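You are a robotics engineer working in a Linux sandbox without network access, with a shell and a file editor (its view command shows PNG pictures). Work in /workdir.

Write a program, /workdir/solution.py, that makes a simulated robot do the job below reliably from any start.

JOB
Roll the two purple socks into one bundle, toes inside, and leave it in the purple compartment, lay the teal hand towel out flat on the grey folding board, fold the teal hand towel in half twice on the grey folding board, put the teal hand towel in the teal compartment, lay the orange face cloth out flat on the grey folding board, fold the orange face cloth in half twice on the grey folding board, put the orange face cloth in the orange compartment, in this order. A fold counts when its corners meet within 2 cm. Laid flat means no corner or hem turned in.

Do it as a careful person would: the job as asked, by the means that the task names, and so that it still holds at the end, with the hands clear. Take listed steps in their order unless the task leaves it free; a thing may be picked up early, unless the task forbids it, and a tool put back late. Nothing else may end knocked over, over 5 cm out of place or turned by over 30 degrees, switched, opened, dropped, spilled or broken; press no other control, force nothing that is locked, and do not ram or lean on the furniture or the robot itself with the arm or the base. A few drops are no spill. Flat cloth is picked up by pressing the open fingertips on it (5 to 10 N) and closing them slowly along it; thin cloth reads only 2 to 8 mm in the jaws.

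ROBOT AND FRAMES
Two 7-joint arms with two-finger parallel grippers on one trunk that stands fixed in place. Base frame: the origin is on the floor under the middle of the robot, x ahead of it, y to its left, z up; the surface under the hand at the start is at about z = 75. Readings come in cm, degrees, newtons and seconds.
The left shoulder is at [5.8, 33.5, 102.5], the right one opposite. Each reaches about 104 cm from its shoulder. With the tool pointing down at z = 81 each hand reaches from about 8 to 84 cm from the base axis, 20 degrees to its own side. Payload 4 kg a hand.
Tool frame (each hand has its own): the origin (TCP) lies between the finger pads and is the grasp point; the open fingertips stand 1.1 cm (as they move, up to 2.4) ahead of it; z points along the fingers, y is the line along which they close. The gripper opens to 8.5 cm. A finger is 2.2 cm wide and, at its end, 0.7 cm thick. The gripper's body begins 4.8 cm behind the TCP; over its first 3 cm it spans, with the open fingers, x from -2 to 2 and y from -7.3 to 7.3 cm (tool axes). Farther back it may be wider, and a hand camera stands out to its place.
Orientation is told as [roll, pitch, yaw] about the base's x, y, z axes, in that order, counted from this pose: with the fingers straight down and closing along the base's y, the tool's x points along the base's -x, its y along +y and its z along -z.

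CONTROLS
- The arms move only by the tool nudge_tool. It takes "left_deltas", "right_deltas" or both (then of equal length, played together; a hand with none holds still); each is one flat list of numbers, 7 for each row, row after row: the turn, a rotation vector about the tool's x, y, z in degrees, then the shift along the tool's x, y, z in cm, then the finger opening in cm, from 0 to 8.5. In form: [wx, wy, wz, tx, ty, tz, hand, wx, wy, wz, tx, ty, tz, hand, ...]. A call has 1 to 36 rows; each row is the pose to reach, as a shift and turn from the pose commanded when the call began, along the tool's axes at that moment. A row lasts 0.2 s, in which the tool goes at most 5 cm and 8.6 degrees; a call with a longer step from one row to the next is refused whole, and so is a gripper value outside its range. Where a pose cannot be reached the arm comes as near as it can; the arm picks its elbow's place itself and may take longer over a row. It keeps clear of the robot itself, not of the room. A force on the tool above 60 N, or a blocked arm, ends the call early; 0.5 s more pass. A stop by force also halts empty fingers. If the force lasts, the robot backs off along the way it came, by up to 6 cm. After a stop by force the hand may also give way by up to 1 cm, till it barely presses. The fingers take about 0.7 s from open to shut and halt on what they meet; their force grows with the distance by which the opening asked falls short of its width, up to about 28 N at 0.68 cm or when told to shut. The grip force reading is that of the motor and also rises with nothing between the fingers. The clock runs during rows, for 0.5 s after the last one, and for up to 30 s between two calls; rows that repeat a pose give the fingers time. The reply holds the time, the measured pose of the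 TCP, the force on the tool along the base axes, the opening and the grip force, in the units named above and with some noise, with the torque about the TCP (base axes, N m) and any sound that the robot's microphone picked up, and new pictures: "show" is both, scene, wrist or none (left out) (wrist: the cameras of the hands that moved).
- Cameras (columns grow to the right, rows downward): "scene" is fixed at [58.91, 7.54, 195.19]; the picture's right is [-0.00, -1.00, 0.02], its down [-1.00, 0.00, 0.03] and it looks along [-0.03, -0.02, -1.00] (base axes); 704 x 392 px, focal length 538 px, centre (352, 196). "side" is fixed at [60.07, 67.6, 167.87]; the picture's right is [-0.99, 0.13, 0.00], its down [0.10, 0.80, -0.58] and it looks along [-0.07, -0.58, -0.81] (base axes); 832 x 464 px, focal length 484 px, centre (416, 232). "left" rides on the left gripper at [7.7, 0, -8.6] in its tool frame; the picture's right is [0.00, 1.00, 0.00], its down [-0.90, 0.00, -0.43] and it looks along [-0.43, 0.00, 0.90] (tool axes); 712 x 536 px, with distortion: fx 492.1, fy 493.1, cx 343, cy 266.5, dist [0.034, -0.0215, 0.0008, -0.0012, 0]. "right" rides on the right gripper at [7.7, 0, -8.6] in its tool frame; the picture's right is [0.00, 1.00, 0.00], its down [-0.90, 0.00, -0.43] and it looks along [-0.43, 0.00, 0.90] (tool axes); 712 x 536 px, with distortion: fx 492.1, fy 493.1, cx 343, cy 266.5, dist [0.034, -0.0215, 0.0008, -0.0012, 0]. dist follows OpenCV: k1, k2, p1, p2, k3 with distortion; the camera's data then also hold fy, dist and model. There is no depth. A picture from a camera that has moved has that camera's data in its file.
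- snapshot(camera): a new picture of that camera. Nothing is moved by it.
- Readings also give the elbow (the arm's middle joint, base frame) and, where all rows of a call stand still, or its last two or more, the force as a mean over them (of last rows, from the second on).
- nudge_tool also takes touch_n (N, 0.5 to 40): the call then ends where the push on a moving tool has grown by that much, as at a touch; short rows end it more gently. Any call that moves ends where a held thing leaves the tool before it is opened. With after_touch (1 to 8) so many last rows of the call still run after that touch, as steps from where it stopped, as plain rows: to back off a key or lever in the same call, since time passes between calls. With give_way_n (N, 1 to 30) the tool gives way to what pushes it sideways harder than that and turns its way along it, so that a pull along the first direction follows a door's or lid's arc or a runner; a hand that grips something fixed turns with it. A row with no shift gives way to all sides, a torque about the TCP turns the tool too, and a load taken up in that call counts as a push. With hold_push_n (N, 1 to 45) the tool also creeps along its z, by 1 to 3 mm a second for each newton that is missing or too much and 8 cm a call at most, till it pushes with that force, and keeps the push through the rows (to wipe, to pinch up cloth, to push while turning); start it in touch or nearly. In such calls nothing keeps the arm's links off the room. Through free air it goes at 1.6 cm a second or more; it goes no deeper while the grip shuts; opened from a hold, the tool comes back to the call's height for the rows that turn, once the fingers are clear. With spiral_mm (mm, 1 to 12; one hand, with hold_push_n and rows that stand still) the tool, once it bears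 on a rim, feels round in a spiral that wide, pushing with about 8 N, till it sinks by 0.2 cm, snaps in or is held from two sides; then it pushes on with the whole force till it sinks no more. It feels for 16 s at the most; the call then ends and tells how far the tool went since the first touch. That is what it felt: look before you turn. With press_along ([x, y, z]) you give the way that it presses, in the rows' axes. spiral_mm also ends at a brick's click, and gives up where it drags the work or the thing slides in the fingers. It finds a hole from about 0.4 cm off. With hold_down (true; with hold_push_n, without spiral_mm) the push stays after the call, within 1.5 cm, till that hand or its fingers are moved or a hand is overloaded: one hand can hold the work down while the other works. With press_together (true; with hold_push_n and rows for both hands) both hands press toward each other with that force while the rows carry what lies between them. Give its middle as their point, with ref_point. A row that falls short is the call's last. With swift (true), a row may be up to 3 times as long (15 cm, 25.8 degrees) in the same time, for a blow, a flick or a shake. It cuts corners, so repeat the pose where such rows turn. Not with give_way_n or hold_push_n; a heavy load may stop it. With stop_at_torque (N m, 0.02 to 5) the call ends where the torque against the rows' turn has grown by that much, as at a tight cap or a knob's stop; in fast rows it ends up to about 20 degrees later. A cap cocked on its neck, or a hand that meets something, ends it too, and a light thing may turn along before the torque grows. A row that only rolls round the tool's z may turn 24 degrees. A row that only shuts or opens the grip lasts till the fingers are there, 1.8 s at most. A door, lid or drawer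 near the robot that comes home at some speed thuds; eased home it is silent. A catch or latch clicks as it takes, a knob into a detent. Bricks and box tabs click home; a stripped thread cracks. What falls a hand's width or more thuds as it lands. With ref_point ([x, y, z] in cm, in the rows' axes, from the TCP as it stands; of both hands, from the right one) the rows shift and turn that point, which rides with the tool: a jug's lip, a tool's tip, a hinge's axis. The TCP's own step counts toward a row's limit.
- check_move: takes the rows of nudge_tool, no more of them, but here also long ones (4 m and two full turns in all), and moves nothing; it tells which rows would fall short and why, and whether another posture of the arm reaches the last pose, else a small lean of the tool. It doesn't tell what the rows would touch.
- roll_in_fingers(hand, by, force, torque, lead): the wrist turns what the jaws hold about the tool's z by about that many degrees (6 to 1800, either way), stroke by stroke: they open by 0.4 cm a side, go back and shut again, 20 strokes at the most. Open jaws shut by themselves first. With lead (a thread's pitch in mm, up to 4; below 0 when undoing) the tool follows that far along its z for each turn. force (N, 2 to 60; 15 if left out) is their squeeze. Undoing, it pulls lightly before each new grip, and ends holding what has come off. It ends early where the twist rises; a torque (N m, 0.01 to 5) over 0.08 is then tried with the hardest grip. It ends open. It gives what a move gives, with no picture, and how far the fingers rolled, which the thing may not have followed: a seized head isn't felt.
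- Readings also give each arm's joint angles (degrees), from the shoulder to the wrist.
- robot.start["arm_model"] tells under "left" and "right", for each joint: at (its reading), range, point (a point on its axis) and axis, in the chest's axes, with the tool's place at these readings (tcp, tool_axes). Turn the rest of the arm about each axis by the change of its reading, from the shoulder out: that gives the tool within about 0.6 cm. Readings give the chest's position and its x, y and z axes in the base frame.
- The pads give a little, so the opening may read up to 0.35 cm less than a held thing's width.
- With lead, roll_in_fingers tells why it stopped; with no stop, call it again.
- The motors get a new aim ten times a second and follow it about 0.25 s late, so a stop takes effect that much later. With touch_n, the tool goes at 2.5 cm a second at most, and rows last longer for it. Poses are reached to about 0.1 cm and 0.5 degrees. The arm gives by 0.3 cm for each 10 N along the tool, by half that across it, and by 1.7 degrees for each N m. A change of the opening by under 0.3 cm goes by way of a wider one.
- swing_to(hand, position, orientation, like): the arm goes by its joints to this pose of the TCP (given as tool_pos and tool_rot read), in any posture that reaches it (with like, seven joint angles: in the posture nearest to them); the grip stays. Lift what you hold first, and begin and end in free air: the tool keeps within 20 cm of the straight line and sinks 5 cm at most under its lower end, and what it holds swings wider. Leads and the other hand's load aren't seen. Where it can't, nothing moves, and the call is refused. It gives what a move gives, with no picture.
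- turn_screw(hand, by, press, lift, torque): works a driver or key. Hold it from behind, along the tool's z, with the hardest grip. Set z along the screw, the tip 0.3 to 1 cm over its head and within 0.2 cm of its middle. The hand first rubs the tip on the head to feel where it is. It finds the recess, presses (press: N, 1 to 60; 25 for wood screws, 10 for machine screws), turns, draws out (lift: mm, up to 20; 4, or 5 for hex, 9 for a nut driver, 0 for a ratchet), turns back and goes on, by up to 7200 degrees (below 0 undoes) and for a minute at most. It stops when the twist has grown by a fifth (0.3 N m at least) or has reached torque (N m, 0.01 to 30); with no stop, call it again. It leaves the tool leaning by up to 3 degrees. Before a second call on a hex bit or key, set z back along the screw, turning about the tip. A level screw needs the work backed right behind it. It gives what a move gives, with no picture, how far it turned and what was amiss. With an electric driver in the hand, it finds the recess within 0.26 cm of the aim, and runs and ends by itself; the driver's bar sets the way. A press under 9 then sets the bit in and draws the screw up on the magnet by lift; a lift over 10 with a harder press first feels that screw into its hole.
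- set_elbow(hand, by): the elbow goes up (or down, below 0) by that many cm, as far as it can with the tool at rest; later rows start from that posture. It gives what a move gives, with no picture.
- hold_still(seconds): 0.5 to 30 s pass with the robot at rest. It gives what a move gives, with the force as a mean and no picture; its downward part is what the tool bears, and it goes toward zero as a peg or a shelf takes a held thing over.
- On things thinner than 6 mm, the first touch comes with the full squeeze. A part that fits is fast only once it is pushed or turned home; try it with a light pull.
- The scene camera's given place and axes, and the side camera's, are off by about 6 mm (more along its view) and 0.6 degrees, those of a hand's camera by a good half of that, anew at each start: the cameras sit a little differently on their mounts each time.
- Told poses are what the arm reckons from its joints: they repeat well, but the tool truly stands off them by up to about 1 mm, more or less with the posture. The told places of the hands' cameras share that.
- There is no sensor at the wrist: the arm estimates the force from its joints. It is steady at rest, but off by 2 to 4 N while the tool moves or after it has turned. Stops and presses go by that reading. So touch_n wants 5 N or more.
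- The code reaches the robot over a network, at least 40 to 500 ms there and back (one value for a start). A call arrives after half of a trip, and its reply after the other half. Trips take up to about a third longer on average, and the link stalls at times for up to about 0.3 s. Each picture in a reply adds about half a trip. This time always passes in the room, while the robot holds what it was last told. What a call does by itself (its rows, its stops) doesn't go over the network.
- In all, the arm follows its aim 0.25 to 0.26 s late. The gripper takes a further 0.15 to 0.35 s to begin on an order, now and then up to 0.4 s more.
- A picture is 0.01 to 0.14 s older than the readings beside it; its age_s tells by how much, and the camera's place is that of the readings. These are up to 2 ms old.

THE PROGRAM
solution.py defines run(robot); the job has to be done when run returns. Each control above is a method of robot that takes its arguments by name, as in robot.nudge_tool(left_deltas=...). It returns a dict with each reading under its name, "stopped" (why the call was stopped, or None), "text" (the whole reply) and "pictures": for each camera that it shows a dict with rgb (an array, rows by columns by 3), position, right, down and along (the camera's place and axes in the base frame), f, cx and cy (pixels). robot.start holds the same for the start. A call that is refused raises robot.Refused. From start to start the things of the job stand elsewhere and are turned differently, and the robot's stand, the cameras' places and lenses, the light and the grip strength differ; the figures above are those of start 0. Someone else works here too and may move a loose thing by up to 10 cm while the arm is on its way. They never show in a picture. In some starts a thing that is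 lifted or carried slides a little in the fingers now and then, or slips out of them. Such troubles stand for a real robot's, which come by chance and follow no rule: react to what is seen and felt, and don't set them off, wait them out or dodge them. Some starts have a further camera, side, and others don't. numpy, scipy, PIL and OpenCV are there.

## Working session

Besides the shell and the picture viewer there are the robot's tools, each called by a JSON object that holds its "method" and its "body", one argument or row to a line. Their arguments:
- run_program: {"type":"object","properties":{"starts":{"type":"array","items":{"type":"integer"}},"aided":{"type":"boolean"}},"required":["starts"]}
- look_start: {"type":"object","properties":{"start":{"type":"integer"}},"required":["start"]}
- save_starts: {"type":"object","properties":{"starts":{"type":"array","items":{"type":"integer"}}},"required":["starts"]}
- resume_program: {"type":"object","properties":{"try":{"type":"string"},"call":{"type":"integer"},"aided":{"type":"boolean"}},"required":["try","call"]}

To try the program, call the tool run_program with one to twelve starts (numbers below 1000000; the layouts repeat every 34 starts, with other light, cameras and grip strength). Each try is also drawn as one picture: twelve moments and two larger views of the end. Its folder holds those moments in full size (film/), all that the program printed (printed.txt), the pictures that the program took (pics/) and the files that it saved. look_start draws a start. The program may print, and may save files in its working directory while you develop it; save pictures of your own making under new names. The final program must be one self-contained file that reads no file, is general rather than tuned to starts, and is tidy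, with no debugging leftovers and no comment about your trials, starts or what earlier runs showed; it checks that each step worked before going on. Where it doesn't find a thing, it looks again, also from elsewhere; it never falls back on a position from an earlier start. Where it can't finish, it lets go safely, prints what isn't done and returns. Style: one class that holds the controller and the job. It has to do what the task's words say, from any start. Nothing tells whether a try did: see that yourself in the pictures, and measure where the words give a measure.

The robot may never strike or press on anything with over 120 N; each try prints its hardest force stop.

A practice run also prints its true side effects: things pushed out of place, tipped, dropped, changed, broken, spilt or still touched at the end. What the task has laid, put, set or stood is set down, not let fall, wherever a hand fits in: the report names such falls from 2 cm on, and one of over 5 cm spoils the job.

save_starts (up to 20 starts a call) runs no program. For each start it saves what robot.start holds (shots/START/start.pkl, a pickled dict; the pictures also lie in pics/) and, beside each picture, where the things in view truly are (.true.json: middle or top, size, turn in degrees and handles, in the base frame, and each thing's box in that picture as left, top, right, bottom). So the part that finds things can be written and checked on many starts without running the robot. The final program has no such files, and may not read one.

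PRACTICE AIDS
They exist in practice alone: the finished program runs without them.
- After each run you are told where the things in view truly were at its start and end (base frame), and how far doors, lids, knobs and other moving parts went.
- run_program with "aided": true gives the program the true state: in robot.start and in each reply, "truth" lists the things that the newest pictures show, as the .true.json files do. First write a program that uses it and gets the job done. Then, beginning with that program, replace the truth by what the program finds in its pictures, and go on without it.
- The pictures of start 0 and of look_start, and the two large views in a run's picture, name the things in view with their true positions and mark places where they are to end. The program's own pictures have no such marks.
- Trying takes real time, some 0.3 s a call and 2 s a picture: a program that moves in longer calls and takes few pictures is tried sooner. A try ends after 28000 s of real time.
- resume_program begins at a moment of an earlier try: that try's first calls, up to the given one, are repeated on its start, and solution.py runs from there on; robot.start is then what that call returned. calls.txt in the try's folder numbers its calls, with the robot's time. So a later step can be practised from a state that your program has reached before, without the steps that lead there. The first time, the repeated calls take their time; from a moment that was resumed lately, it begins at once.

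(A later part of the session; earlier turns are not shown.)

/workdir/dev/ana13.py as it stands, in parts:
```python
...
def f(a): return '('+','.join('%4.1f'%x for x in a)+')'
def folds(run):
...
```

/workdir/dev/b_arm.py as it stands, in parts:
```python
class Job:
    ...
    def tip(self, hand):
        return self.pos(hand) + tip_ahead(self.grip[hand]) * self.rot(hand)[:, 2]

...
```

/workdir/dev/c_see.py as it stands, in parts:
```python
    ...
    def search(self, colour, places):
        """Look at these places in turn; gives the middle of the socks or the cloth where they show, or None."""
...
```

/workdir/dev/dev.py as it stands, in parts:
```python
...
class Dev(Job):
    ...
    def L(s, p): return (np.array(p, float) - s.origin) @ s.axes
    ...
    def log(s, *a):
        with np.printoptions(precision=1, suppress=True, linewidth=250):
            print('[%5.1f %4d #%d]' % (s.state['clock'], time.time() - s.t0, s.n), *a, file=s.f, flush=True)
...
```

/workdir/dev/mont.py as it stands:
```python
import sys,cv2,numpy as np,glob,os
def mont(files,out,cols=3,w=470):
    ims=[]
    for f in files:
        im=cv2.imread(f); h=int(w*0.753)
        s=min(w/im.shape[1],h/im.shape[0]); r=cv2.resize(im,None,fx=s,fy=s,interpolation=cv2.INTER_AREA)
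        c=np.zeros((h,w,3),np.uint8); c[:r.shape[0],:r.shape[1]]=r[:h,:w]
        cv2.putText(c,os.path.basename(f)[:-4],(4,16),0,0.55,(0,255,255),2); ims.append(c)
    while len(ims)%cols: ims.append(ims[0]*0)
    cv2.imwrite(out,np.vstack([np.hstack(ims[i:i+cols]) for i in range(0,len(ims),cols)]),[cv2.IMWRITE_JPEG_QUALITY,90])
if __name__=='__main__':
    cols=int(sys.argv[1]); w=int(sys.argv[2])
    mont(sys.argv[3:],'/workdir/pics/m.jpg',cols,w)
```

```bash
cd /workdir/dev; cat > ana20.py <<'E'
from ana13 import *
sp=lambda c:np.linalg.norm(c[:,None,:2]-c[None,:,:2],axis=-1).max()
R=[]
for run in sys.argv[1:]:
  for d,name,E in folds(run):
    T=[x for x in E if x['stage']=='f2']; g=lambda t:[x for x in T if x['tag']==t]
    if not(g('pinched') and g('put') and g('packet')): continue
    F=[x for x in E if x['tag']=='first'][-1]; b=F['c']; pi,la,pu,op=g('pinched')[-1],g('late')[0],g('put')[0],g('opened')[0]; h='left'; P=pi['P']
    n=b[0]-b[1]; n[2]=0; n/=np.linalg.norm(n); a=np.cross(n,[0,0,1]); L=lambda q:np.array([q@a,q@n])
    gp=np.array(pi['tips'][h]); q=np.array(pu['tips'][h]); c=g('packet')[0]['c']
    mid0=L((b[0]+b[3])/2-gp); r=L((c[0]+c[3])/2-q)-mid0*[1,-1]; sk=L(c[3]-c[0])-L(b[3]-b[0])*[1,-1]; sko=L(op['c'][3]-op['c'][0])-L(b[3]-b[0])*[1,-1]
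    s='%s p%.1f s%.1f o%.2f r%s sk%s%s'%(name,P['pinch2'][0],P['f2'],la['opening'][h],f(r),f(sko),f(sk))
    for k,x in enumerate(g('packet')):
        c=x['c'][[1,2,3,0]]; e=np.array(x['est']) if x['est'] is not None else None
        s+=' | '+(''.join(f(L(y-c[0])) for y in c[1:]) if k in(0,len(g('packet'))-1) else '')+' %.1f/%.1f'%(sp(c),9.9 if e is None else sp(e))
    R.append((P['pinch2'][0],name[2],s))
for r in sorted(R): print(r[-1])
E
python3 ana20.py 015
```

```text
02o052 p3.6 s0.0 o0.68 r( 0.2,-0.4) sk(-0.1,-2.1)(-0.1,-2.1) | (-0.6,-0.6)(-0.6,-1.0)(-0.3, 0.6) 1.6/1.7 | (-0.6,-0.8)(-0.5,-1.3)(-0.4, 0.1) 1.4/1.5
02o086 p3.6 s0.0 o0.61 r( 0.2,-0.2) sk(-0.1,-2.6)(-0.1,-2.6) | (-0.4,-0.4)(-0.1,-1.0)(-0.2, 0.7) 1.7/1.8 | (-0.4,-0.5)(-0.0,-1.3)(-0.2,-0.3) 1.3/1.5
07o009 p3.6 s2.5 o0.67 r(-0.0,-0.9) sk( 0.9,-2.1)( 0.9,-2.1) | (-0.8,-0.4)(-0.4,-1.3)(-0.8, 0.3) 1.7/1.7
07o040 p3.6 s0.0 o0.67 r( 0.2,-0.3) sk(-0.1,-2.1)(-0.1,-2.1) | (-0.0,-1.0)(-0.1,-1.0)( 0.3,-0.2) 1.0/1.3
91o055 p3.6 s2.5 o0.64 r( 0.1,-0.9) sk( 0.1,-2.2)( 0.1,-2.2) | ( 0.4,-0.5)( 0.4,-1.4)( 0.1,-0.2) 1.4/1.5
97o077 p3.6 s0.0 o0.68 r( 0.4,-0.5) sk( 0.6,-2.6)( 0.4,-2.1) | (-0.5,-0.7)( 0.3,-1.2)(-0.5, 0.1) 1.6/1.6
03t008 p3.6 s2.5 o0.52 r( 0.1,-0.8) sk( 0.7,-2.1)( 0.7,-2.1) | ( 1.0,-0.9)( 0.8,-1.8)(-0.0,-0.9) 2.0/1.5
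92t048 p3.6 s0.0 o0.49 r( 0.5,-0.1) sk(-0.2,-2.7)(-0.2,-2.7) | ( 0.8,-1.0)( 0.4,-0.9)( 1.5, 0.7) 1.9/2.0 | ( 0.7,-1.3)(-0.4,-1.6)( 0.4,-0.2) 1.7/1.6
94t013 p3.6 s2.5 o0.68 r( 0.0,-0.2) sk(-0.7,-1.3)(-0.7,-1.3) | (-0.9,-0.1)(-0.4,-0.5)(-0.3, 0.4) 0.9/1.0
94t078 p3.6 s0.0 o0.43 r( 0.1,-0.4) sk(-0.3,-2.9)( 0.3,-2.6) | (-0.2,-0.9)( 0.4,-2.1)( 0.3,-0.4) 2.1/1.7
98t040 p3.6 s2.5 o0.43 r(-0.5, 0.0) sk( 0.6,-2.4)( 0.6,-2.4) | ( 0.5,-0.5)(-0.3, 0.2)(-0.4, 1.9) 2.6/2.6 | ( 1.2,-1.2)( 0.8,-1.3)( 1.1,-0.6) 1.7/1.4
98t071 p3.6 s0.0 o0.61 r(-0.0,-0.5) sk( 0.8,-1.7)( 0.8,-1.7) | ( 0.6,-0.6)( 0.6,-0.5)(-0.1, 0.4) 1.2/1.4 | ( 0.7,-0.8)( 0.8,-0.7)( 0.8,-0.2) 1.1/0.9
99t009 p3.6 s2.5 o0.68 r(-0.4,-0.5) sk( 0.6,-1.9)( 0.6,-1.9) | ( 0.2,-0.7)( 0.4,-0.7)(-0.1, 0.0) 0.9/0.9
02o008 p4.3 s0.0 o0.53 r( 0.3,-0.5) sk( 0.9,-2.8)( 0.9,-2.8) | ( 0.2,-0.7)( 0.0,-1.0)( 0.7, 0.5) 1.7/1.7
07o074 p4.3 s0.0 o0.72 r(-0.2,-0.0) sk(-0.2,-1.5)(-0.2,-1.5) | (-1.0,-0.5)(-1.3, 0.0)(-0.7, 0.9) 1.4/1.4 | (-1.0,-0.8)(-1.4,-0.5)(-0.8, 0.5) 1.4/1.2
91o011 p4.3 s2.5 o0.72 r(-0.4,-0.9) sk( 0.8,-2.2)( 0.8,-2.2) | (-0.4,-1.1)(-0.4,-1.1)(-0.8,-0.1) 1.1/1.6
95o010 p4.3 s2.5 o0.68 r( 0.1, 0.5) sk(-0.1,-1.3)(-0.1,-1.3) | (-0.7,-0.9)(-0.9,-0.3)(-0.4, 0.3) 1.2/1.3
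95o063 p4.3 s2.5 o0.88 r( 0.5,-0.2) sk( 0.9,-2.1)( 0.9,-2.1) | ( 0.2,-0.8)( 0.8,-0.6)( 0.3, 0.8) 1.6/1.6 | ( 0.4,-1.6)( 1.0,-1.4)( 0.4,-0.3) 1.7/1.8
97o008 p4.3 s2.5 o0.92 r(-0.1, 0.1) sk( 1.0,-3.0)( 1.0,-3.0) | ( 0.5,-0.6)( 0.4,-1.1)(-0.6, 0.7) 2.1/2.4 | ( 0.6,-0.7)( 0.6,-1.2)(-0.2, 0.0) 1.4/1.8
97o047 p4.3 s2.5 o0.75 r( 0.4,-0.0) sk( 0.2,-1.9)( 0.2,-1.9) | (-0.2,-0.7)( 0.3,-0.6)( 0.1, 0.8) 1.6/1.6 | (-0.1,-1.0)( 0.4,-1.1)( 0.3, 0.2) 1.3/1.3
03t047 p4.3 s2.5 o0.63 r( 0.3, 0.2) sk(-1.9,-6.2)(-0.4,-2.7) | (-0.4,-0.8)(-1.0, 0.6)( 0.6, 2.0) 3.0/3.3 | (-0.5,-2.0)(-1.6,-1.7)(-0.0,-0.5) 2.3/2.4
03t079 p4.3 s2.5 o0.63 r( 0.1,-0.4) sk( 0.6,-1.6)( 0.4,-2.2) | (-0.2,-0.7)(-0.0,-1.0)(-0.4, 0.0) 1.1/1.1
92t011 p4.3 s2.5 o0.80 r( 0.0,-0.3) sk( 0.3,-2.6)( 0.3,-2.6) | ( 0.4,-0.9)( 0.2,-0.7)( 0.1, 0.6) 1.5/1.5 | ( 0.4,-1.2)( 0.2,-1.0)( 0.2,-0.4) 1.3/1.1
94t047 p4.3 s2.5 o1.20 r( 0.3,-0.3) sk( 0.1,-2.0)( 0.1,-2.0) | ( 0.3,-0.7)( 0.2,-0.5)( 0.8, 0.1) 0.9/1.2
96t011 p4.3 s2.5 o1.01 r( 0.1,-0.1) sk( 0.7,-1.5)( 0.7,-1.5) | (-0.8,-0.6)( 0.2,-0.4)(-0.2, 0.0) 1.0/0.7
96t050 p4.3 s2.5 o0.68 r( 0.1,-0.3) sk( 0.2,-1.7)( 0.2,-1.7) | ( 0.4,-0.8)( 0.4, 0.3)( 0.9, 1.5) 2.3/2.6 | ( 0.4,-1.9)(-0.3,-1.6)(-0.1,-1.1) 1.9/1.4
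98t009 p4.3 s2.5 o0.79 r( 0.4,-0.4) sk( 0.1,-1.6)( 0.1,-1.6) | ( 0.3,-0.8)( 0.8,-0.5)( 0.2,-0.0) 0.9/1.1
98t101 p4.3 s0.0 o0.68 r( 0.2,-0.4) sk( 0.7,-1.7)( 0.7,-1.7) | ( 0.2,-0.4)( 0.7, 0.3)( 0.3, 1.0) 1.4/1.4 | ( 0.5,-0.7)( 0.9, 0.0)( 0.9, 0.2) 1.0/1.1
99t039 p4.3 s0.0 o0.50 r(-0.6, 0.7) sk( 0.6,-3.0)( 0.6,-3.0) | ( 0.8,-1.5)(-0.2,-0.1)(-0.3, 1.6) 3.3/3.3 | ( 1.1,-2.1)( 0.6,-1.8)( 0.6,-0.7) 2.4/2.1
99t088 p4.3 s2.5 o0.50 r( 0.1,-0.2) sk( 0.7,-2.4)( 0.7,-2.4) | ( 0.8,-0.3)( 1.3,-1.1)(-0.1, 0.1) 1.8/1.6
```

```bash
cd /workdir/dev; cat > ana21.py <<'E'
from ana13 import *
sp=lambda c:np.linalg.norm(c[:,None,:2]-c[None,:,:2],axis=-1).max()
rows=[]
for run in sys.argv[1:]:
  for d,name,E in folds(run):
    for i,r in enumerate(E):
        if r['tag'] in('pinched','thin') and r['stage']=='stow':
            b=[x for x in E[:i] if x['tag']=='before'][-1]; nx=E[i+1:]; g=lambda t:([x for x in nx if x['tag'] in t] or [None])[0]
            hang,put,op,end=g(['hanging']),g(['put']),g(['opened']),g(['packet','stowed'])
            if end is None: continue
            o=[1,2,3,0]; c0,c1=b['c'][o],end['c'][o]; P=r['P']['stow']; tip=np.array(r['tips']['right'])
            dg=np.array(b['packet'][1])-np.array(b['packet'][3]); dg/=np.linalg.norm(dg); thin=r['tag']=='thin'
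            rows.append((P['staged'],P['sweep'],name,'c%d'%P['cant'],'THIN' if thin else 'B' if end['tag']=='stowed' else 'm','o%.2f %.2f'%(r['opening']['right'],0 if thin else hang['opening']['right']),'in',f((c0-tip)@dg),'hz','' if thin else f(hang['c'][o][:,2]-hang['tips']['right'][2]),'d',f(((c1-c1[0])-(c0-c0[0]))[1:,:2].ravel()),'%.1f>%.1f'%(sp(c0),sp(c1)),'e%.1f'%(9.9 if end['est'] is None else sp(np.array(end['est']))),'' if b['on_board'] else 'OFF'))
for r in sorted(rows): print(*r)
E
python3 ana21.py 015
```

```text
0 0 94t013 c22 m o1.27 1.27 in ( 7.1, 7.7, 7.8, 6.9) hz (-0.5,-0.6,-0.1, 5.4) d ( 1.8, 1.9,-0.4,-1.1,-1.1,-1.2) 0.9>3.8 e0.9 
0 0 95o063 c22 B o1.09 1.09 in ( 6.2, 7.2, 6.9, 5.9) hz (-0.4, 1.2, 2.7, 4.6) d ( 0.2, 0.9, 0.4, 1.4,-0.1, 1.7) 2.7>2.8 e3.2 
0 3 02o086 c22 B o1.03 0.99 in ( 6.2, 6.8, 7.1, 6.5) hz (-0.0, 0.7, 1.1, 3.1) d (-0.2,-0.7,-0.2,-0.0,-0.6,-0.4) 1.3>1.3 e1.0 OFF
0 3 03t047 c17 B o0.96 0.96 in ( 3.7, 5.8, 6.8, 6.1) hz (-18.2,-0.1, 1.1, 4.1) d (-13.7,-1.6,-14.1,-1.4,-14.1,-1.1) 3.8>15.1 e1.8 
0 3 03t047 c22 m o0.96 0.89 in ( 4.7, 6.7, 7.0, 5.1) hz (-0.3, 0.3, 1.5, 5.3) d ( 2.0,-1.5, 1.5,-1.9, 1.1,-3.1) 2.3>3.8 e2.2 OFF
0 3 07o040 c22 THIN o0.91 0.00 in ( 6.7, 7.4, 7.5, 6.6) hz  d (-0.4,-0.4,-0.2,-0.5,-1.0,-0.5) 1.0>1.5 e1.4 
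0 3 07o040 c22 m o1.15 1.15 in ( 5.9, 7.2, 7.2, 6.9) hz ( 0.5,-0.1, 0.4, 2.8) d ( 0.2,-0.1,-0.3, 0.0,-0.1, 0.3) 1.5>1.6 e1.6 
0 3 91o011 c17 m o1.57 1.33 in ( 6.9, 7.9, 7.9, 7.5) hz (-0.1, 0.9, 1.5, 1.9) d ( 0.4, 0.3, 0.6, 1.1, 0.2, 1.1) 1.1>1.8 e2.8 
0 3 92t048 c22 m o1.25 1.25 in ( 6.6, 7.3, 8.2, 6.6) hz (-0.2,-0.5,-0.5, 4.5) d (-0.3,-0.1,-0.7,-0.2,-1.7,-0.8) 1.7>2.1 e0.9 
0 3 94t047 c22 B o1.27 1.27 in ( 5.8, 7.0, 7.3, 7.0) hz (-0.3,-0.3, 0.3, 4.6) d ( 0.0,-0.5,-0.2,-0.5,-0.3,-0.6) 1.5>2.1 e0.9 
0 3 96t011 c22 m o1.23 1.16 in ( 6.8, 7.8, 7.0, 6.9) hz (-0.4,-0.6, 0.8, 2.7) d (-1.0,-1.3,-2.1,-1.3,-2.6,-1.5) 1.0>3.2 e0.5 
0 3 97o047 c22 B o1.29 1.22 in ( 6.2, 7.3, 7.2, 6.6) hz (-0.3,-0.4, 0.4, 4.1) d (-0.2,-0.2,-0.3, 0.3, 0.0, 0.5) 1.4>1.8 e1.5 
0 3 98t071 c17 B o1.15 1.15 in ( 4.8, 6.5, 6.6, 6.8) hz ( 0.1,-0.1, 0.5, 1.7) d (-0.3, 0.1,-0.6, 0.4,-0.6, 0.4) 2.3>2.0 e0.3 
0 3 98t101 c17 B o1.22 1.19 in ( 6.7, 7.2, 6.9, 6.7) hz ( 0.1, 0.2, 0.9, 3.0) d ( 0.4,-0.2, 0.2, 0.0, 0.3, 0.1) 1.0>1.3 e0.5 
0 3 99t009 c17 m o1.22 1.12 in ( 6.9, 7.4, 7.3, 7.0) hz (-0.0, 0.4, 0.9, 5.5) d (-0.5,-0.7,-1.0,-0.7,-1.3,-0.9) 0.9>1.7 e0.9 
1 0 02o052 c17 m o2.32 1.18 in ( 6.6, 7.6, 7.9, 6.8) hz (-0.3, 0.3, 1.3, 5.1) d (-0.4,-0.9,-0.4,-0.4,-0.6,-0.2) 1.4>2.0 e1.7 
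1 0 03t079 c22 B o1.07 1.07 in ( 4.3, 6.6, 7.0, 7.2) hz (-0.4,-0.2, 0.3, 1.0) d ( 0.2,-0.3,-0.4,-0.5,-0.2,-0.5) 3.2>3.6 e0.4 
1 0 07o040 c22 B o1.15 1.12 in ( 5.7, 6.9, 7.2, 6.5) hz ( 0.5,-0.2, 0.3, 4.1) d ( 0.3,-0.4, 0.2,-0.1, 0.2, 0.1) 1.6>1.9 e0.9 
1 0 07o074 c17 B o1.04 1.04 in ( 5.5, 6.8, 6.7, 6.0) hz (-0.2, 1.0, 0.9, 4.2) d (-0.0,-0.3,-0.1,-0.2, 0.1, 0.2) 1.9>2.4 e1.5 
1 0 95o063 c22 m o1.09 1.04 in ( 6.4, 7.3, 6.8, 6.3) hz (-0.2, 0.7, 1.5, 4.4) d ( 0.5,-0.9, 0.2,-0.9, 0.5,-0.2) 1.7>2.7 e2.3 
1 0 96t011 c22 B o1.31 1.27 in ( 4.4, 7.0, 7.0, 7.3) hz (-0.5,-0.5,-0.2, 0.0) d (-0.0,-0.4,-0.1,-0.7,-0.1,-0.9) 3.2>3.8 e0.4 
1 0 97o008 c22 B o1.33 1.29 in ( 7.2, 7.2, 7.2, 7.2) hz ( 0.5,-0.1, 0.5, 2.0) d ( 0.2, 0.0, 0.3, 0.5, 0.3, 0.8) 1.5>1.9 e2.6 
1 0 97o008 c22 m o1.12 1.12 in ( 7.1, 7.2, 7.5, 7.2) hz ( 0.1, 0.0, 0.5, 2.4) d ( 0.4,-0.4, 0.3, 0.2, 0.3,-0.2) 1.4>1.5 e1.9 
1 0 98t040 c17 B o1.12 1.12 in ( 5.9, 5.8, 6.7, 6.7) hz (-0.1, 0.1, 0.3, 1.0) d ( 0.5,-0.4, 0.2,-0.3, 0.2,-0.2) 1.9>2.5 e1.1 
1 0 98t101 c22 m o1.08 1.08 in ( 6.9, 7.2, 6.4, 6.2) hz ( 0.1, 0.1, 0.8, 4.7) d (-0.2,-0.2,-0.9,-0.3,-1.0,-0.2) 1.0>1.0 e0.9 
1 0 99t088 c22 B o1.12 0.83 in ( 4.5, 5.2, 6.4, 7.2) hz (-19.6, 0.7, 1.1, 0.7) d (-2.0,-14.4,-3.1,-14.4,-3.6,-14.4) 3.8>16.9 e1.6 OFF
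1 0 99t088 c22 THIN o0.86 0.00 in ( 6.5, 6.2, 6.5, 6.4) hz  d (-0.8,-0.6,-1.9,-0.9,-3.5, 0.0) 1.8>3.8 e1.6 
1 3 02o008 c17 B o1.33 1.18 in ( 4.8, 7.2, 7.6, 6.2) hz (-0.2,-0.0, 0.4, 4.2) d ( 0.2, 0.4, 0.4, 0.7, 0.7, 0.8) 2.9>2.1 e2.1 
1 3 02o008 c22 THIN o0.95 0.00 in ( 6.2, 6.7, 7.0, 5.4) hz  d (-0.7,-0.7,-0.6,-0.9,-1.2,-1.1) 1.7>2.0 e1.6 OFF
1 3 02o008 c22 m o1.03 1.03 in ( 5.3, 6.7, 7.1, 6.0) hz ( 0.3, 0.1, 0.5, 4.7) d (-0.3,-1.0,-0.6,-0.7,-0.7,-0.2) 2.0>2.9 e1.9 OFF
1 3 02o052 c22 B o1.22 1.22 in ( 5.5, 7.5, 7.4, 6.3) hz ( 0.0,-0.3, 0.5, 3.1) d ( 0.2,-0.2,-0.6, 0.1,-0.5, 0.3) 2.0>2.2 e1.9 
1 3 03t008 c17 B o1.18 1.07 in ( 5.2, 6.3, 7.0, 7.5) hz (-0.1, 0.1, 0.6, 1.6) d ( 0.6,-0.3, 0.4,-0.0, 0.8, 0.3) 2.4>2.0 e1.4 
1 3 03t008 c17 m o1.07 1.04 in ( 6.2, 6.4, 7.2, 6.9) hz ( 0.1, 0.8, 1.5, 5.3) d (-0.8,-0.4,-0.9,-0.2,-1.9,-0.6) 2.0>2.4 e1.5 
1 3 03t079 c22 m o1.00 1.00 in ( 6.7, 7.4, 7.5, 6.9) hz (-0.1, 0.4, 1.1, 4.6) d (-1.2,-1.2,-1.6,-1.2,-2.3,-1.7) 1.1>3.2 e0.5 
1 3 07o009 c17 B o1.31 1.28 in ( 6.9, 7.6, 7.4, 6.6) hz (-0.4, 0.8, 0.7, 4.8) d ( 0.9,-0.8, 0.9,-0.3, 0.6,-0.5) 1.8>2.6 e1.6 
1 3 07o009 c17 m o1.25 1.20 in ( 6.6, 7.5, 7.8, 6.9) hz (-0.5, 0.9, 1.4, 4.8) d ( 0.8,-0.7, 1.0,-0.4, 1.2,-0.4) 1.7>1.8 e2.1 
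1 3 07o074 c17 m o0.99 0.99 in ( 6.0, 7.3, 7.4, 6.3) hz (-0.1, 1.2, 1.9, 2.9) d ( 0.3,-0.4,-0.0, 0.2,-0.4, 0.1) 1.4>1.9 e1.7 
1 3 91o011 c22 B o1.36 1.36 in ( 6.9, 7.5, 6.7, 6.6) hz (-0.4, 0.5, 0.8, 2.3) d ( 0.3, 0.0, 0.2, 0.1, 0.3, 0.3) 1.8>2.1 e3.2 
1 3 91o055 c17 B o1.39 1.33 in ( 7.4, 7.4, 8.1, 7.4) hz (-0.3, 0.2, 0.3, 2.1) d (-0.4, 0.4,-0.4, 0.6,-0.7, 0.6) 1.4>1.3 e1.5 
1 3 92t011 c17 B o1.52 1.44 in ( 6.8, 7.9, 8.0, 7.6) hz ( 0.4, 0.3, 0.9, 3.3) d (-0.0,-0.5, 0.4,-0.3, 0.5,-0.4) 1.8>2.3 e1.1 
1 3 92t011 c17 m o1.41 1.37 in ( 7.0, 7.9, 7.8, 7.3) hz ( 0.4, 0.5, 1.2, 5.5) d ( 0.2,-0.5,-0.1,-0.5, 0.1,-0.7) 1.3>1.8 e1.0 
1 3 92t048 c17 B o1.10 1.06 in ( 5.1, 6.1, 7.2, 6.7) hz ( 0.1, 0.3,-0.1, 1.3) d (-0.4,-0.5,-0.7,-0.5,-1.0,-0.6) 2.1>2.9 e0.7 
1 3 94t013 c22 B o1.24 1.24 in ( 5.4, 3.5, 7.2, 6.9) hz (-0.5, 0.8, 0.1, 3.4) d ( 0.5,-1.1, 0.6,-0.2, 0.4, 0.0) 3.8>3.0 e1.2 
1 3 94t047 c17 m o1.24 1.20 in ( 6.9, 7.4, 7.3, 6.5) hz (-0.1, 0.3, 1.2, 4.7) d (-0.2,-0.8,-0.6,-1.0,-1.0,-1.4) 0.9>1.5 e1.0 
1 3 94t078 c22 B o1.24 1.24 in ( 6.7, 7.5, 8.3, 6.9) hz ( 0.2, 0.4, 0.6, 5.2) d ( 0.2,-0.4, 0.1, 0.0,-0.1,-0.2) 2.1>2.2 e1.1 
1 3 95o010 c17 m o1.09 1.04 in ( 6.3, 7.4, 7.2, 6.3) hz ( 0.1, 1.5, 2.4, 4.7) d ( 0.3,-0.3, 0.2, 0.5,-0.1, 0.4) 1.2>1.9 e2.0 
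1 3 95o010 c22 B o1.25 1.25 in ( 6.0, 7.2, 6.5, 5.9) hz (-0.2, 0.7, 0.8, 4.1) d ( 0.2,-0.8, 0.1,-0.7, 0.2,-0.3) 1.9>2.4 e2.3 
1 3 96t050 c22 B o1.67 1.48 in ( 5.2, 7.5, 8.0, 7.7) hz (-0.8,-0.1, 0.6, 1.3) d (-0.1, 0.3, 0.1, 1.0, 0.5, 1.0) 2.8>2.3 e2.1 
1 3 96t050 c22 m o2.64 1.01 in ( 6.0, 7.4, 7.5, 7.0) hz ( 0.6, 0.3, 1.0, 2.3) d (-0.5,-0.7,-1.0,-0.8,-1.4,-0.9) 1.9>2.8 e1.4 OFF
1 3 97o047 c22 m o1.09 1.09 in ( 6.2, 7.1, 6.8, 5.9) hz ( 0.2, 0.4, 1.6, 4.5) d ( 0.2,-0.4,-0.1,-0.2,-0.5,-0.4) 1.3>1.4 e1.3 OFF
1 3 97o077 c17 B o1.73 1.43 in ( 6.6, 8.1, 7.0, 7.3) hz (-0.2, 0.0, 1.2, 5.1) d ( 0.7, 0.7, 0.8, 0.8, 0.8, 1.5) 1.8>2.1 e2.3 
1 3 97o077 c17 m o1.12 1.12 in ( 7.0, 7.8, 7.6, 7.2) hz (-0.1, 0.5, 1.2, 5.0) d ( 0.0,-0.8, 0.6,-0.3, 0.2,-0.7) 1.6>1.8 e1.6 
1 3 98t009 c17 B o1.37 1.33 in ( 7.0, 7.7, 7.1, 7.2) hz ( 0.0, 0.1, 1.1, 1.8) d ( 0.3,-0.6, 0.2,-0.4, 0.5,-0.8) 1.4>2.0 e1.0 
1 3 98t009 c17 m o1.30 1.22 in ( 7.5, 8.0, 7.5, 7.4) hz ( 0.5, 0.6, 4.4, 5.0) d ( 0.3,-0.4, 0.3,-0.3,-0.2,-0.2) 0.9>1.4 e1.2 
1 3 98t040 c22 m o1.08 1.04 in ( 7.2, 7.6, 7.9, 7.1) hz (-0.2,-0.1, 0.7, 1.7) d ( 0.4, 0.2,-0.3,-0.0,-0.7,-0.7) 1.7>1.9 e1.1 
1 3 98t071 c17 m o1.01 0.97 in ( 6.6, 6.9, 6.7, 6.3) hz ( 0.4, 0.5, 1.0, 3.9) d (-0.4,-1.3,-0.4,-1.6,-0.8,-2.0) 1.1>2.3 e0.4 
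1 3 99t009 c22 B o1.30 1.22 in ( 5.4, 6.7, 6.9, 6.9) hz (-0.5,-0.3, 0.1, 1.3) d (-0.5,-0.5,-0.7,-0.6,-0.5,-0.8) 1.7>2.5 e0.7 
1 3 99t039 c17 B o1.48 1.44 in ( 6.2, 7.2, 7.5, 7.0) hz ( 0.7,-0.1, 0.3, 1.0) d ( 0.3,-0.3, 0.3, 0.1, 0.4, 0.3) 2.9>3.3 e1.2 
1 3 99t039 c22 THIN o0.94 0.00 in ( 6.3, 7.5, 7.5, 6.6) hz  d ( 0.2, 0.1, 0.1,-0.2,-0.4,-0.4) 2.4>2.4 e1.6 
1 3 99t039 c22 m o1.15 1.15 in ( 6.1, 7.1, 7.4, 6.9) hz ( 0.4,-0.6, 0.0, 0.9) d ( 0.4,-0.3, 0.1, 0.0, 0.4,-0.2) 2.4>2.9 e1.6 
```

```bash
cd /workdir/dev; cat > ana22.py <<'E'
from ana13 import *
sp=lambda c:np.linalg.norm(c[:,None,:2]-c[None,:,:2],axis=-1).max()
rows=[]
g1=lambda a:' '.join('%4.1f'%x for x in a)
for run in sys.argv[1:]:
  for d,name,E in folds(run):
    for i,r in enumerate(E):
        if r['tag']=='pinched' and r['stage']=='stow':
            b=[x for x in E[:i] if x['tag']=='before'][-1]; nx=E[i+1:]; g=lambda t:([x for x in nx if x['tag'] in t] or [None])[0]
            hang,put,op,end=g(['hanging']),g(['put']),g(['opened']),g(['packet','stowed'])
            if end is None: continue
            o=[1,2,3,0]; c0,c1=b['c'][o],end['c'][o]; P=r['P']['stow']; tip=np.array(r['tips']['right']); pt=np.array(put['tips']['right'])
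            pk=np.array(b['packet']); dg=(pk[0]-pk[3])/np.linalg.norm(pk[0]-pk[3])+(pk[1]-pk[0])/np.linalg.norm(pk[1]-pk[0]); dg/=np.linalg.norm(dg); fl=-.7*(end['tag']=='stowed')
            if sp(c0)>2.05: continue
            rows.append((name[2],P['cant'],name,'st%d sw%d'%(P['staged'],P['sweep']),'tip %.1f z%.1f'%((np.array(b['edge'])-tip)@dg,tip[2]),'in',g1((c0-tip)@dg),'|pin',g1((r['c'][o]-tip)@dg),'z',g1(r['c'][o][:,2]),'|land',g1((c1-pt)@np.array([-.707,-.707,0])-(c0-tip)@dg),'z',g1(c1[:,2]-fl)))
for r in sorted(rows): print(*r)
E
python3 ana22.py 015
```

```text
o 17 02o052 st1 sw0 tip 7.8 z0.7 in  6.6  7.6  7.9  6.8 |pin  1.1  1.1  1.4  1.6 z  0.3  0.9  1.9  6.2 |land -1.4 -0.4 -0.8 -0.8 z  0.3  0.3  1.0  2.2
o 17 07o009 st1 sw3 tip 7.8 z1.0 in  6.9  7.6  7.4  6.6 |pin  0.4  0.9  0.8  2.2 z  0.6  1.8  1.7  5.8 |land -0.4 -0.4 -0.7 -0.5 z  0.4  0.6  1.1  3.5
o 17 07o009 st1 sw3 tip 7.9 z0.9 in  6.6  7.5  7.8  6.9 |pin  0.5  0.8  1.0  2.1 z  0.4  1.8  2.3  5.7 |land -0.8 -0.8 -1.2 -1.3 z  0.3  1.1  1.2  3.2
o 17 07o074 st1 sw0 tip 7.3 z1.0 in  5.5  6.8  6.7  6.0 |pin  0.3  0.7  0.7  1.7 z  0.8  2.0  1.8  5.2 |land -0.7 -0.5 -0.5 -0.9 z  0.4  1.1  1.2  2.3
o 17 07o074 st1 sw3 tip 7.2 z1.0 in  6.0  7.3  7.4  6.3 |pin  0.3  0.7  0.8  1.1 z  0.9  2.1  2.8  3.8 |land -1.3 -1.2 -1.4 -1.0 z  0.3  1.2  1.3  2.2
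o 17 91o011 st0 sw3 tip 7.8 z0.9 in  6.8  7.9  7.9  7.5 |pin  0.5  0.8  1.0  1.2 z  0.6  1.7  2.2  2.7 |land  1.0  0.5 -0.2  0.1 z  0.4  1.0  1.5  2.1
o 17 91o055 st1 sw3 tip 7.8 z1.0 in  7.4  7.4  8.1  7.4 |pin  0.6  0.7  0.7  1.3 z  0.7  1.1  1.2  3.1 |land -1.5 -1.5 -1.6 -1.4 z  0.4  1.0  1.2  2.4
o 17 95o010 st1 sw3 tip 7.6 z1.0 in  6.3  7.4  7.2  6.3 |pin  0.4  0.9  1.1  1.8 z  1.1  2.5  3.5  5.8 |land -0.9 -0.9 -1.4 -1.1 z  0.4  1.3  1.6  2.4
o 17 97o077 st1 sw3 tip 7.9 z0.8 in  7.0  7.8  7.6  7.2 |pin  0.5  0.6  0.8  1.6 z  0.7  1.4  2.0  5.9 |land -1.9 -1.4 -2.2 -1.5 z  0.3  0.3  1.0  2.7
o 17 97o077 st1 sw3 tip 8.0 z0.8 in  6.6  8.1  7.1  7.2 |pin  0.6  0.7  1.0  1.4 z  0.6  0.8  1.9  5.9 |land -0.0 -1.1 -1.4 -1.7 z  0.4  0.7  1.6  2.9
o 22 02o008 st1 sw3 tip 7.5 z0.9 in  5.2  6.7  7.1  6.0 |pin  0.3  0.5  0.6  1.0 z  1.2  1.0  1.4  5.6 |land -1.3 -0.4 -0.4 -0.6 z  0.3  0.3  0.8  2.1
o 22 02o052 st1 sw3 tip 7.6 z0.9 in  5.5  7.4  7.4  6.3 |pin  0.4  0.5  0.7  1.8 z  0.9  0.6  1.4  4.0 |land -0.9 -1.0 -0.6 -0.8 z  0.4  0.4  1.1  2.2
o 22 02o086 st0 sw3 tip 7.2 z0.9 in  6.2  6.8  7.2  6.5 |pin  0.4  0.6  0.6  0.8 z  0.8  1.5  1.9  3.9 |land -0.2  0.4 -0.1  0.5 z  0.4  0.4  1.0  1.8
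o 22 07o040 st0 sw3 tip 7.8 z1.0 in  5.9  7.2  7.2  6.9 |pin  0.4  0.4  0.6  1.5 z  1.5  0.8  1.3  3.7 |land -0.3 -0.4 -0.1 -0.4 z  0.3  0.3  0.8  1.9
o 22 07o040 st1 sw0 tip 7.5 z0.9 in  5.6  6.9  7.1  6.5 |pin  0.4  0.4  0.6  2.2 z  1.4  0.7  1.2  5.0 |land -0.9 -0.9 -1.0 -1.1 z  0.4  0.4  1.2  2.1
o 22 91o011 st1 sw3 tip 7.6 z1.0 in  6.9  7.4  6.7  6.6 |pin  0.4  0.8  0.8  1.4 z  0.7  1.6  1.8  3.3 |land -1.0 -1.3 -1.3 -1.4 z  0.8  1.4  1.9  3.0
o 22 95o010 st1 sw3 tip 7.5 z1.1 in  6.0  7.1  6.5  5.9 |pin  0.4  0.8  0.9  2.0 z  0.9  1.8  2.0  5.2 |land -1.1 -0.6 -0.7 -1.1 z  0.5  1.1  1.4  2.6
o 22 95o063 st1 sw0 tip 7.5 z1.1 in  6.3  7.3  6.8  6.3 |pin  0.4  0.7  1.0  1.9 z  0.9  1.8  2.6  5.4 |land -1.4 -1.3 -1.1 -1.7 z  0.4  1.8  2.6  3.8
o 22 97o008 st1 sw0 tip 7.5 z0.9 in  7.1  7.1  7.5  7.2 |pin  0.4  0.4  0.6  1.4 z  1.1  1.0  1.4  3.3 |land -1.7 -1.7 -2.1 -1.8 z  1.0  0.4  1.1  2.3
o 22 97o008 st1 sw0 tip 7.6 z0.9 in  7.1  7.3  7.3  7.2 |pin  0.6  0.6  0.8  1.4 z  1.4  0.8  1.4  2.9 |land -0.3 -0.5 -0.9 -1.1 z  1.0  0.5  1.5  2.4
o 22 97o047 st0 sw3 tip 7.6 z0.8 in  6.2  7.3  7.2  6.6 |pin  0.4  0.4  0.7  2.2 z  0.5  0.5  1.2  5.0 |land  0.6  0.8  0.5  0.2 z  0.4  0.4  1.3  2.6
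o 22 97o047 st1 sw3 tip 7.1 z0.8 in  6.2  7.0  6.8  5.9 |pin  0.5  0.5  0.6  0.9 z  1.0  1.2  2.4  5.3 |land -1.0 -0.8 -0.6 -0.4 z  0.3  0.3  1.1  2.3
t 17 03t008 st1 sw3 tip 7.3 z0.9 in  6.6  6.5  7.1  7.2 |pin  0.3  0.6  0.8  1.3 z  1.0  1.7  2.3  6.1 |land -2.6 -1.7 -1.7 -0.8 z  0.3  0.4  0.8  2.0
t 17 92t011 st1 sw3 tip 8.0 z0.9 in  7.3  8.0  8.2  7.8 |pin  1.0  0.9  1.0  1.7 z  1.3  1.3  1.9  4.2 |land -0.8 -0.5 -0.9 -0.9 z  0.4  0.6  1.4  2.1
t 17 92t011 st1 sw3 tip 8.0 z0.9 in  7.4  8.0  8.0  7.5 |pin  0.8  0.9  1.1  2.3 z  1.3  1.4  2.1  6.2 |land -1.0 -0.9 -0.6 -0.6 z  0.4  0.8  1.3  2.3
t 17 94t047 st1 sw3 tip 7.3 z0.9 in  7.3  7.6  7.5  6.7 |pin  0.5  0.7  1.0  1.1 z  0.8  1.3  2.2  5.7 |land -2.5 -1.9 -1.4 -0.9 z  0.3  0.3  1.0  2.6
t 17 98t009 st1 sw3 tip 7.9 z0.9 in  7.4  7.8  7.2  7.5 |pin  0.5  0.6  1.0  1.2 z  0.9  1.1  2.1  2.7 |land -1.1 -0.8 -0.9 -0.8 z  0.4  1.1  2.1  2.7
t 17 98t009 st1 sw3 tip 7.9 z0.9 in  7.8  8.1  7.5  7.6 |pin  0.7  0.7  2.0  1.4 z  1.5  1.6  5.4  5.9 |land -1.4 -1.3 -1.4 -1.1 z  0.4  0.5  1.3  2.1
t 17 98t040 st1 sw0 tip 7.4 z1.2 in  6.1  5.6  6.7  6.7 |pin  0.4  0.4  0.6  0.8 z  1.1  1.3  1.5  2.2 |land -0.8 -0.8 -0.7 -0.8 z  0.4  0.4  0.5  1.4
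t 17 98t071 st1 sw3 tip 7.2 z1.0 in  6.8  6.9  6.8  6.4 |pin  0.4  0.6  0.8  1.5 z  1.4  1.5  2.0  4.9 |land -3.5 -2.3 -2.1 -1.5 z  0.3  0.3  0.9  1.7
t 17 98t101 st0 sw3 tip 7.8 z0.9 in  6.8  7.2  7.0  6.9 |pin  0.6  0.6  0.9  1.4 z  1.0  1.1  1.8  3.9 |land  0.1  0.1 -0.0 -0.2 z  0.4  0.7  1.4  2.0
t 17 99t009 st0 sw3 tip 7.8 z0.9 in  7.2  7.5  7.4  7.3 |pin  0.5  0.6  0.9  1.7 z  0.8  1.2  1.8  6.5 |land -2.0 -1.1 -0.8 -0.5 z  0.2  0.5  0.9  2.0
t 22 03t079 st1 sw3 tip 7.5 z1.0 in  6.8  7.4  7.5  7.1 |pin  0.3  0.5  0.7  2.1 z  0.8  1.4  2.1  5.6 |land -3.4 -1.7 -1.4 -0.6 z  0.3  0.3  0.7  1.5
t 22 92t048 st0 sw3 tip 7.4 z1.2 in  7.0  7.3  8.3  6.8 |pin  0.5  0.5  0.6  2.4 z  1.0  0.7  0.7  5.7 |land -1.9 -1.5 -1.2 -0.1 z  0.3  0.5  0.3  1.5
t 22 94t013 st0 sw0 tip 7.5 z0.9 in  7.3  8.0  8.0  7.3 |pin  0.3  0.5  0.5  2.5 z  0.5  0.3  0.8  6.4 |land -1.8 -4.5 -0.8 -0.2 z  0.3  1.2  0.9  3.0
t 22 94t047 st0 sw3 tip 7.5 z0.9 in  6.1  7.1  7.5  7.2 |pin  0.4  0.5  0.8  1.9 z  0.6  0.6  1.3  5.5 |land -0.3  0.0  0.2  0.3 z  0.4  0.4  1.0  2.1
t 22 96t011 st0 sw3 tip 7.4 z1.2 in  6.9  7.9  7.0  7.0 |pin  0.3  0.5  0.9  1.4 z  0.8  0.6  2.0  3.9 |land -3.6 -1.9 -1.1 -0.6 z  0.3  0.3  0.8  0.9
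t 22 96t050 st1 sw3 tip 7.3 z0.6 in  6.2  7.3  7.6  7.1 |pin  1.1  1.2  1.2  1.3 z  1.2  0.8  1.5  2.8 |land -2.9 -2.0 -1.6 -1.2 z  0.7  0.3  0.8  1.6
t 22 98t040 st1 sw3 tip 7.5 z1.0 in  7.4  7.5  7.8  7.1 |pin  0.3  0.3  0.7  1.1 z  0.8  0.9  1.7  2.7 |land -1.9 -2.4 -1.8 -1.0 z  0.3  0.3  0.8  1.4
t 22 98t101 st1 sw0 tip 7.4 z1.2 in  7.0  7.1  6.4  6.2 |pin  0.5  0.5  0.8  1.7 z  1.3  1.3  2.0  5.8 |land -1.6 -1.3 -0.7 -0.7 z  0.3  0.6  1.4  2.6
t 22 99t009 st1 sw3 tip 7.6 z1.2 in  5.4  6.6  6.8  7.0 |pin  0.4  0.5  0.7  1.2 z  0.7  0.8  1.4  2.5 |land -2.2 -1.5 -1.3 -1.3 z  0.3  0.3  0.8  0.9
```

```bash
cd /workdir/dev; cat > ana23.py <<'E'
from ana13 import *
import cv2,os
sp=lambda c:np.linalg.norm(c[:,None,:2]-c[None,:,:2],axis=-1).max()
files=[]
for d,name,E in folds('015'):
    if name not in sys.argv[1:]: continue
    i=[k for k,r in enumerate(E) if r['tag']=='pinched' and r['stage']=='stow'][0]
    b=[x for x in E[:i] if x['tag']=='before'][-1]; nx=E[i+1:]; g=lambda t:([x for x in nx if x['tag'] in t] or [None])[0]
    put,end=g(['put']),g(['packet','stowed'])
    print(name,'top',b['true'][0]['top'],end['true'][0]['top'])
    for r in (b,E[i],put,g(['opened']),end):
        fs=glob.glob(d+'/d%03d_*'%r['k']); 
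        if r is b or r is end:
            im=cv2.imread(fs[0]); col=[x for x in E if x['k']==r['k'] and 'col' in x][0]['col']; c=r['c'].mean(0); y,x=int((24-c[0])*10),int((64-c[1])*10)-col
            for k,q in enumerate(r['c'][[1,2,3,0]]): cv2.circle(im,(int((64-q[1])*10)-col,int((24-q[0])*10)),1,[(0,0,255),(0,255,255),(255,0,0),(255,255,255)][k],-1)
            im=cv2.copyMakeBorder(im,300,300,300,300,0)[y+300-155:y+300+40,x+300-220:x+300+40]; o='/tmp/%s_%s.png'%(name,r['tag']); cv2.imwrite(o,cv2.resize(im,None,fx=2,fy=2)); files.append(o)
        elif r['tag']!='opened' or r['k']!=put['k']: files.append(fs[0])
        else: files.append(fs[0])
from mont import mont; mont(files,'/workdir/pics/m.jpg',5,340)
E
python3 ana23.py 03t079 98t071 96t011 92t011
```

```text
03t079 top 4.24 3.94
92t011 top 3.52 3.62
96t011 top 4.23 3.93
98t071 top 4.11 3.41
```

View /workdir/pics/m.jpg

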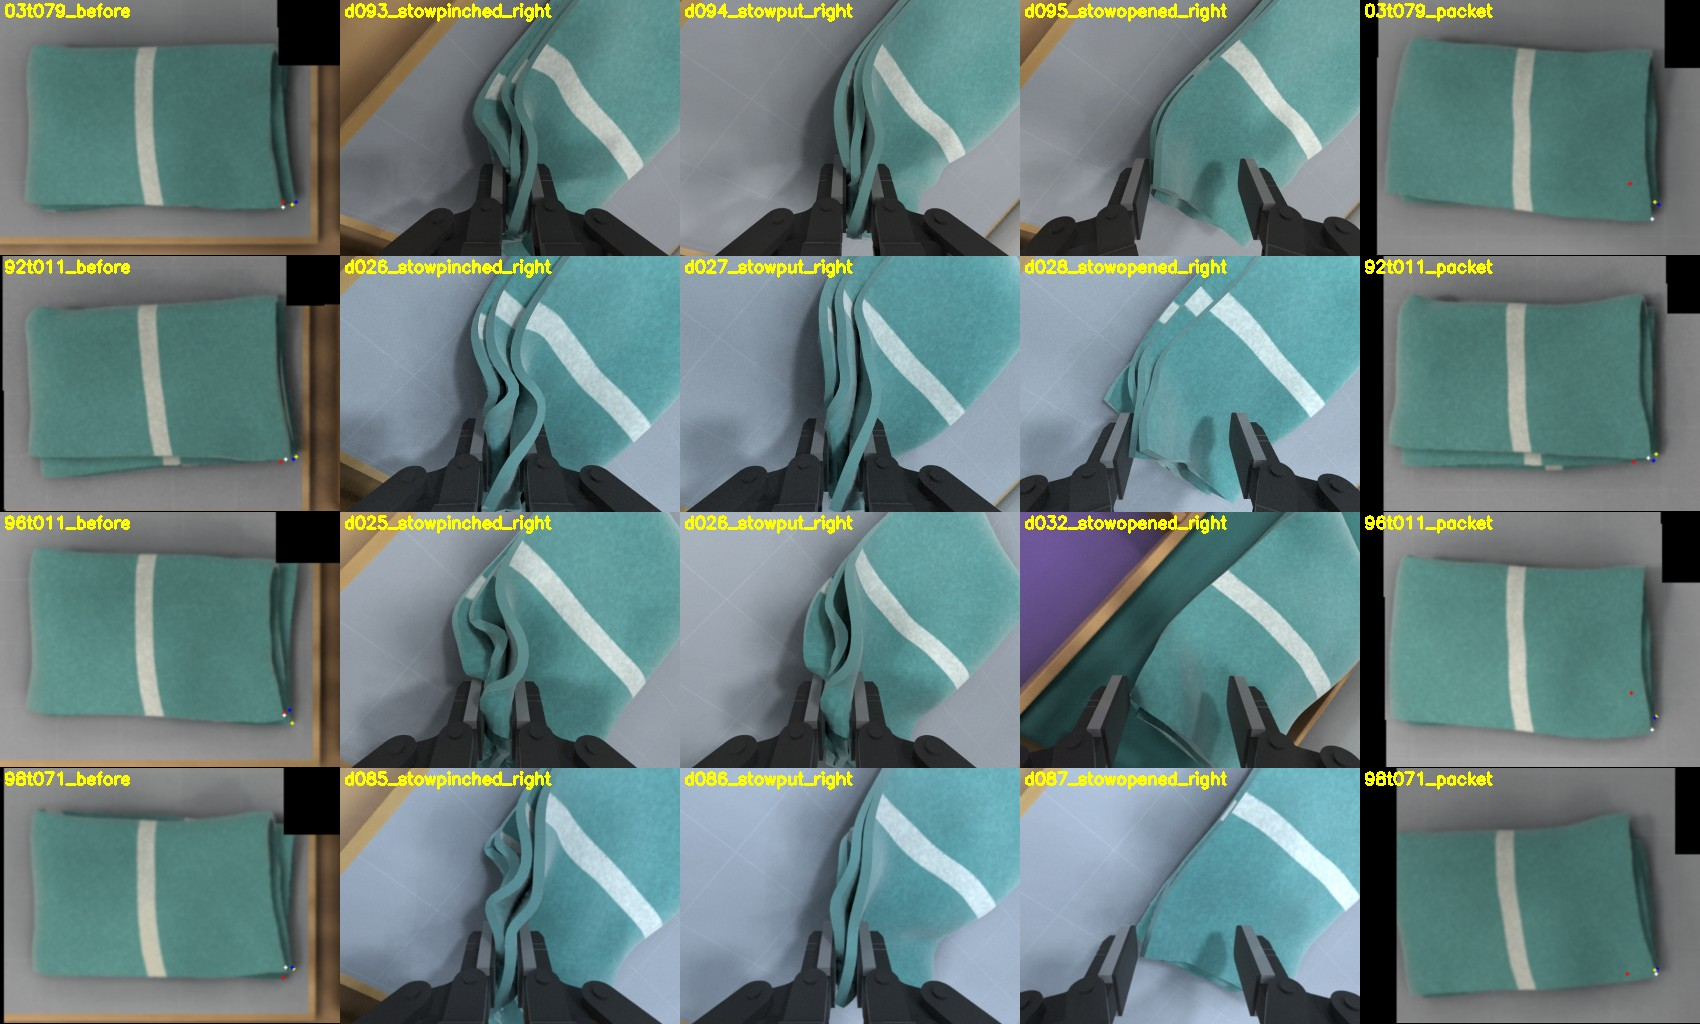

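```bash
cd /workdir/dev; cat > ana24.py <<'E'
from ana13 import *
import re
sp=lambda c:np.linalg.norm(c[:,None,:2]-c[None,:,:2],axis=-1).max()
rows=[]
for d,name,E in folds(sys.argv[1]):
    Ls=open(d+'/log.txt').read().split('\n'); first=True
    for i,r in enumerate(E):
        if r['tag']=='pinched' and r['stage']=='stow':
            b=[x for x in E[:i] if x['tag']=='before'][-1]; nx=E[i+1:]; g=lambda t:([x for x in nx if x['tag'] in t] or [None])[0]; end=g(['packet','stowed'])
            if end is None or name[2]!='t' or not first: continue
            first=False
            calls=[x for x in Ls if ' . nudge' in x and b['n']<int(re.search(r'#(\d+)',x)[1])<=r['n']][1:]
            o=[1,2,3,0]; c0,c1=b['c'][o],end['c'][o]; dd=((c1-c1[0])-(c0-c0[0]))[1:,:2].mean(0)@[-.707,-.707]
            e=np.array(b['edge']); s=''
            for x in calls:
                m=re.search(r'(\d+) r \[([^\]]*)\] F \[([^\]]*)\] o(\S+)',x); p=np.array(m[2].split(),float)-e; s+=' | %s d%.1f x%.1f z%.1f F%s o%s'%(m[1],p@[.707,.707,0],p@[-.707,.707,0],p[2],','.join(m[3].split()),m[4])
            rows.append((dd,name,'c%d'%r['P']['stow']['cant'],'slip %.1f'%dd,'top%.1f'%b['true'][0]['top'],s))
for r in sorted(rows): print(*r[1:])
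E
python3 ana24.py 015
```

```text
99t039 c22 slip -0.1 top4.2  | 4 d2.8 x-0.2 z3.5 F0,1,3 o8.24 | 13 d6.9 x-0.0 z3.3 F-1,-1,6 o1.15
94t013 c22 slip 0.0 top3.4  | 4 d2.6 x-0.0 z3.6 F-1,2,-2 o7.92 | 13 d6.6 x0.0 z3.2 F-5,-3,5 o1.27
94t078 c22 slip 0.1 top3.9  | 4 d2.5 x-0.1 z3.6 F-1,0,-1 o7.92 | 13 d7.0 x0.1 z3.1 F0,2,5 o1.24
98t009 c17 slip 0.1 top3.9  | 4 d2.7 x-0.1 z3.2 F0,1,0 o7.92 | 13 d7.3 x-0.3 z3.2 F1,3,6 o1.30
98t040 c22 slip 0.3 top3.6  | 4 d2.6 x-0.0 z3.5 F0,-2,0 o7.92 | 13 d6.6 x0.3 z3.3 F-4,-4,5 o1.08
92t011 c17 slip 0.4 top3.5  | 4 d2.7 x-0.0 z3.2 F0,0,1 o7.87 | 13 d7.2 x0.2 z3.2 F2,3,6 o1.41
03t047 c22 slip 0.5 top3.9  | 4 d2.9 x0.2 z2.5 F2,0,2 o7.92 | 13 d6.8 x0.3 z3.2 F-3,-5,18 o0.96
98t101 c22 slip 0.7 top4.1  | 4 d2.6 x-0.3 z3.6 F0,0,0 o7.88 | 13 d6.6 x-0.3 z3.3 F-3,-5,3 o1.08
92t048 c22 slip 0.9 top3.3  | 4 d2.5 x-0.4 z3.5 F-1,-1,1 o7.90 | 13 d6.6 x-0.6 z3.4 F-3,-3,5 o1.25
03t008 c17 slip 1.1 top3.8  | 4 d2.6 x-0.3 z3.1 F2,1,0 o7.88 | 13 d6.5 x-0.7 z3.2 F-1,-2,7 o1.07
94t047 c17 slip 1.2 top3.7  | 4 d2.7 x0.0 z3.0 F-1,2,-1 o7.92 | 13 d6.6 x0.2 z3.2 F-4,-2,6 o1.24
99t009 c17 slip 1.2 top3.5  | 4 d2.6 x-0.4 z3.1 F1,-1,1 o7.92 | 13 d7.1 x-0.5 z3.2 F4,1,6 o1.22
96t050 c22 slip 1.2 top3.7  | 4 d2.9 x-0.1 z2.4 F1,-1,1 o7.92 | 13 d7.0 x-0.4 z3.0 F1,-2,11 o2.64
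98t071 c17 slip 1.5 top4.1  | 4 d2.7 x-0.3 z3.1 F-1,0,0 o7.88 | 13 d6.5 x-0.3 z3.3 F-4,-4,6 o1.01
03t079 c22 slip 2.2 top4.2  | 4 d2.6 x0.1 z3.4 F3,3,1 o7.92 | 13 d6.7 x0.1 z3.2 F-1,-2,7 o1.00
96t011 c22 slip 2.3 top4.2  | 4 d2.6 x-0.5 z3.7 F2,0,-2 o7.92 | 13 d6.5 x-0.5 z3.4 F-2,-5,5 o1.23
99t088 c22 slip 12.2 top3.6  | 4 d3.0 x-0.8 z2.4 F0,0,0 o8.24 | 13 d6.9 x-1.8 z3.2 F-7,-3,20 o1.12
```

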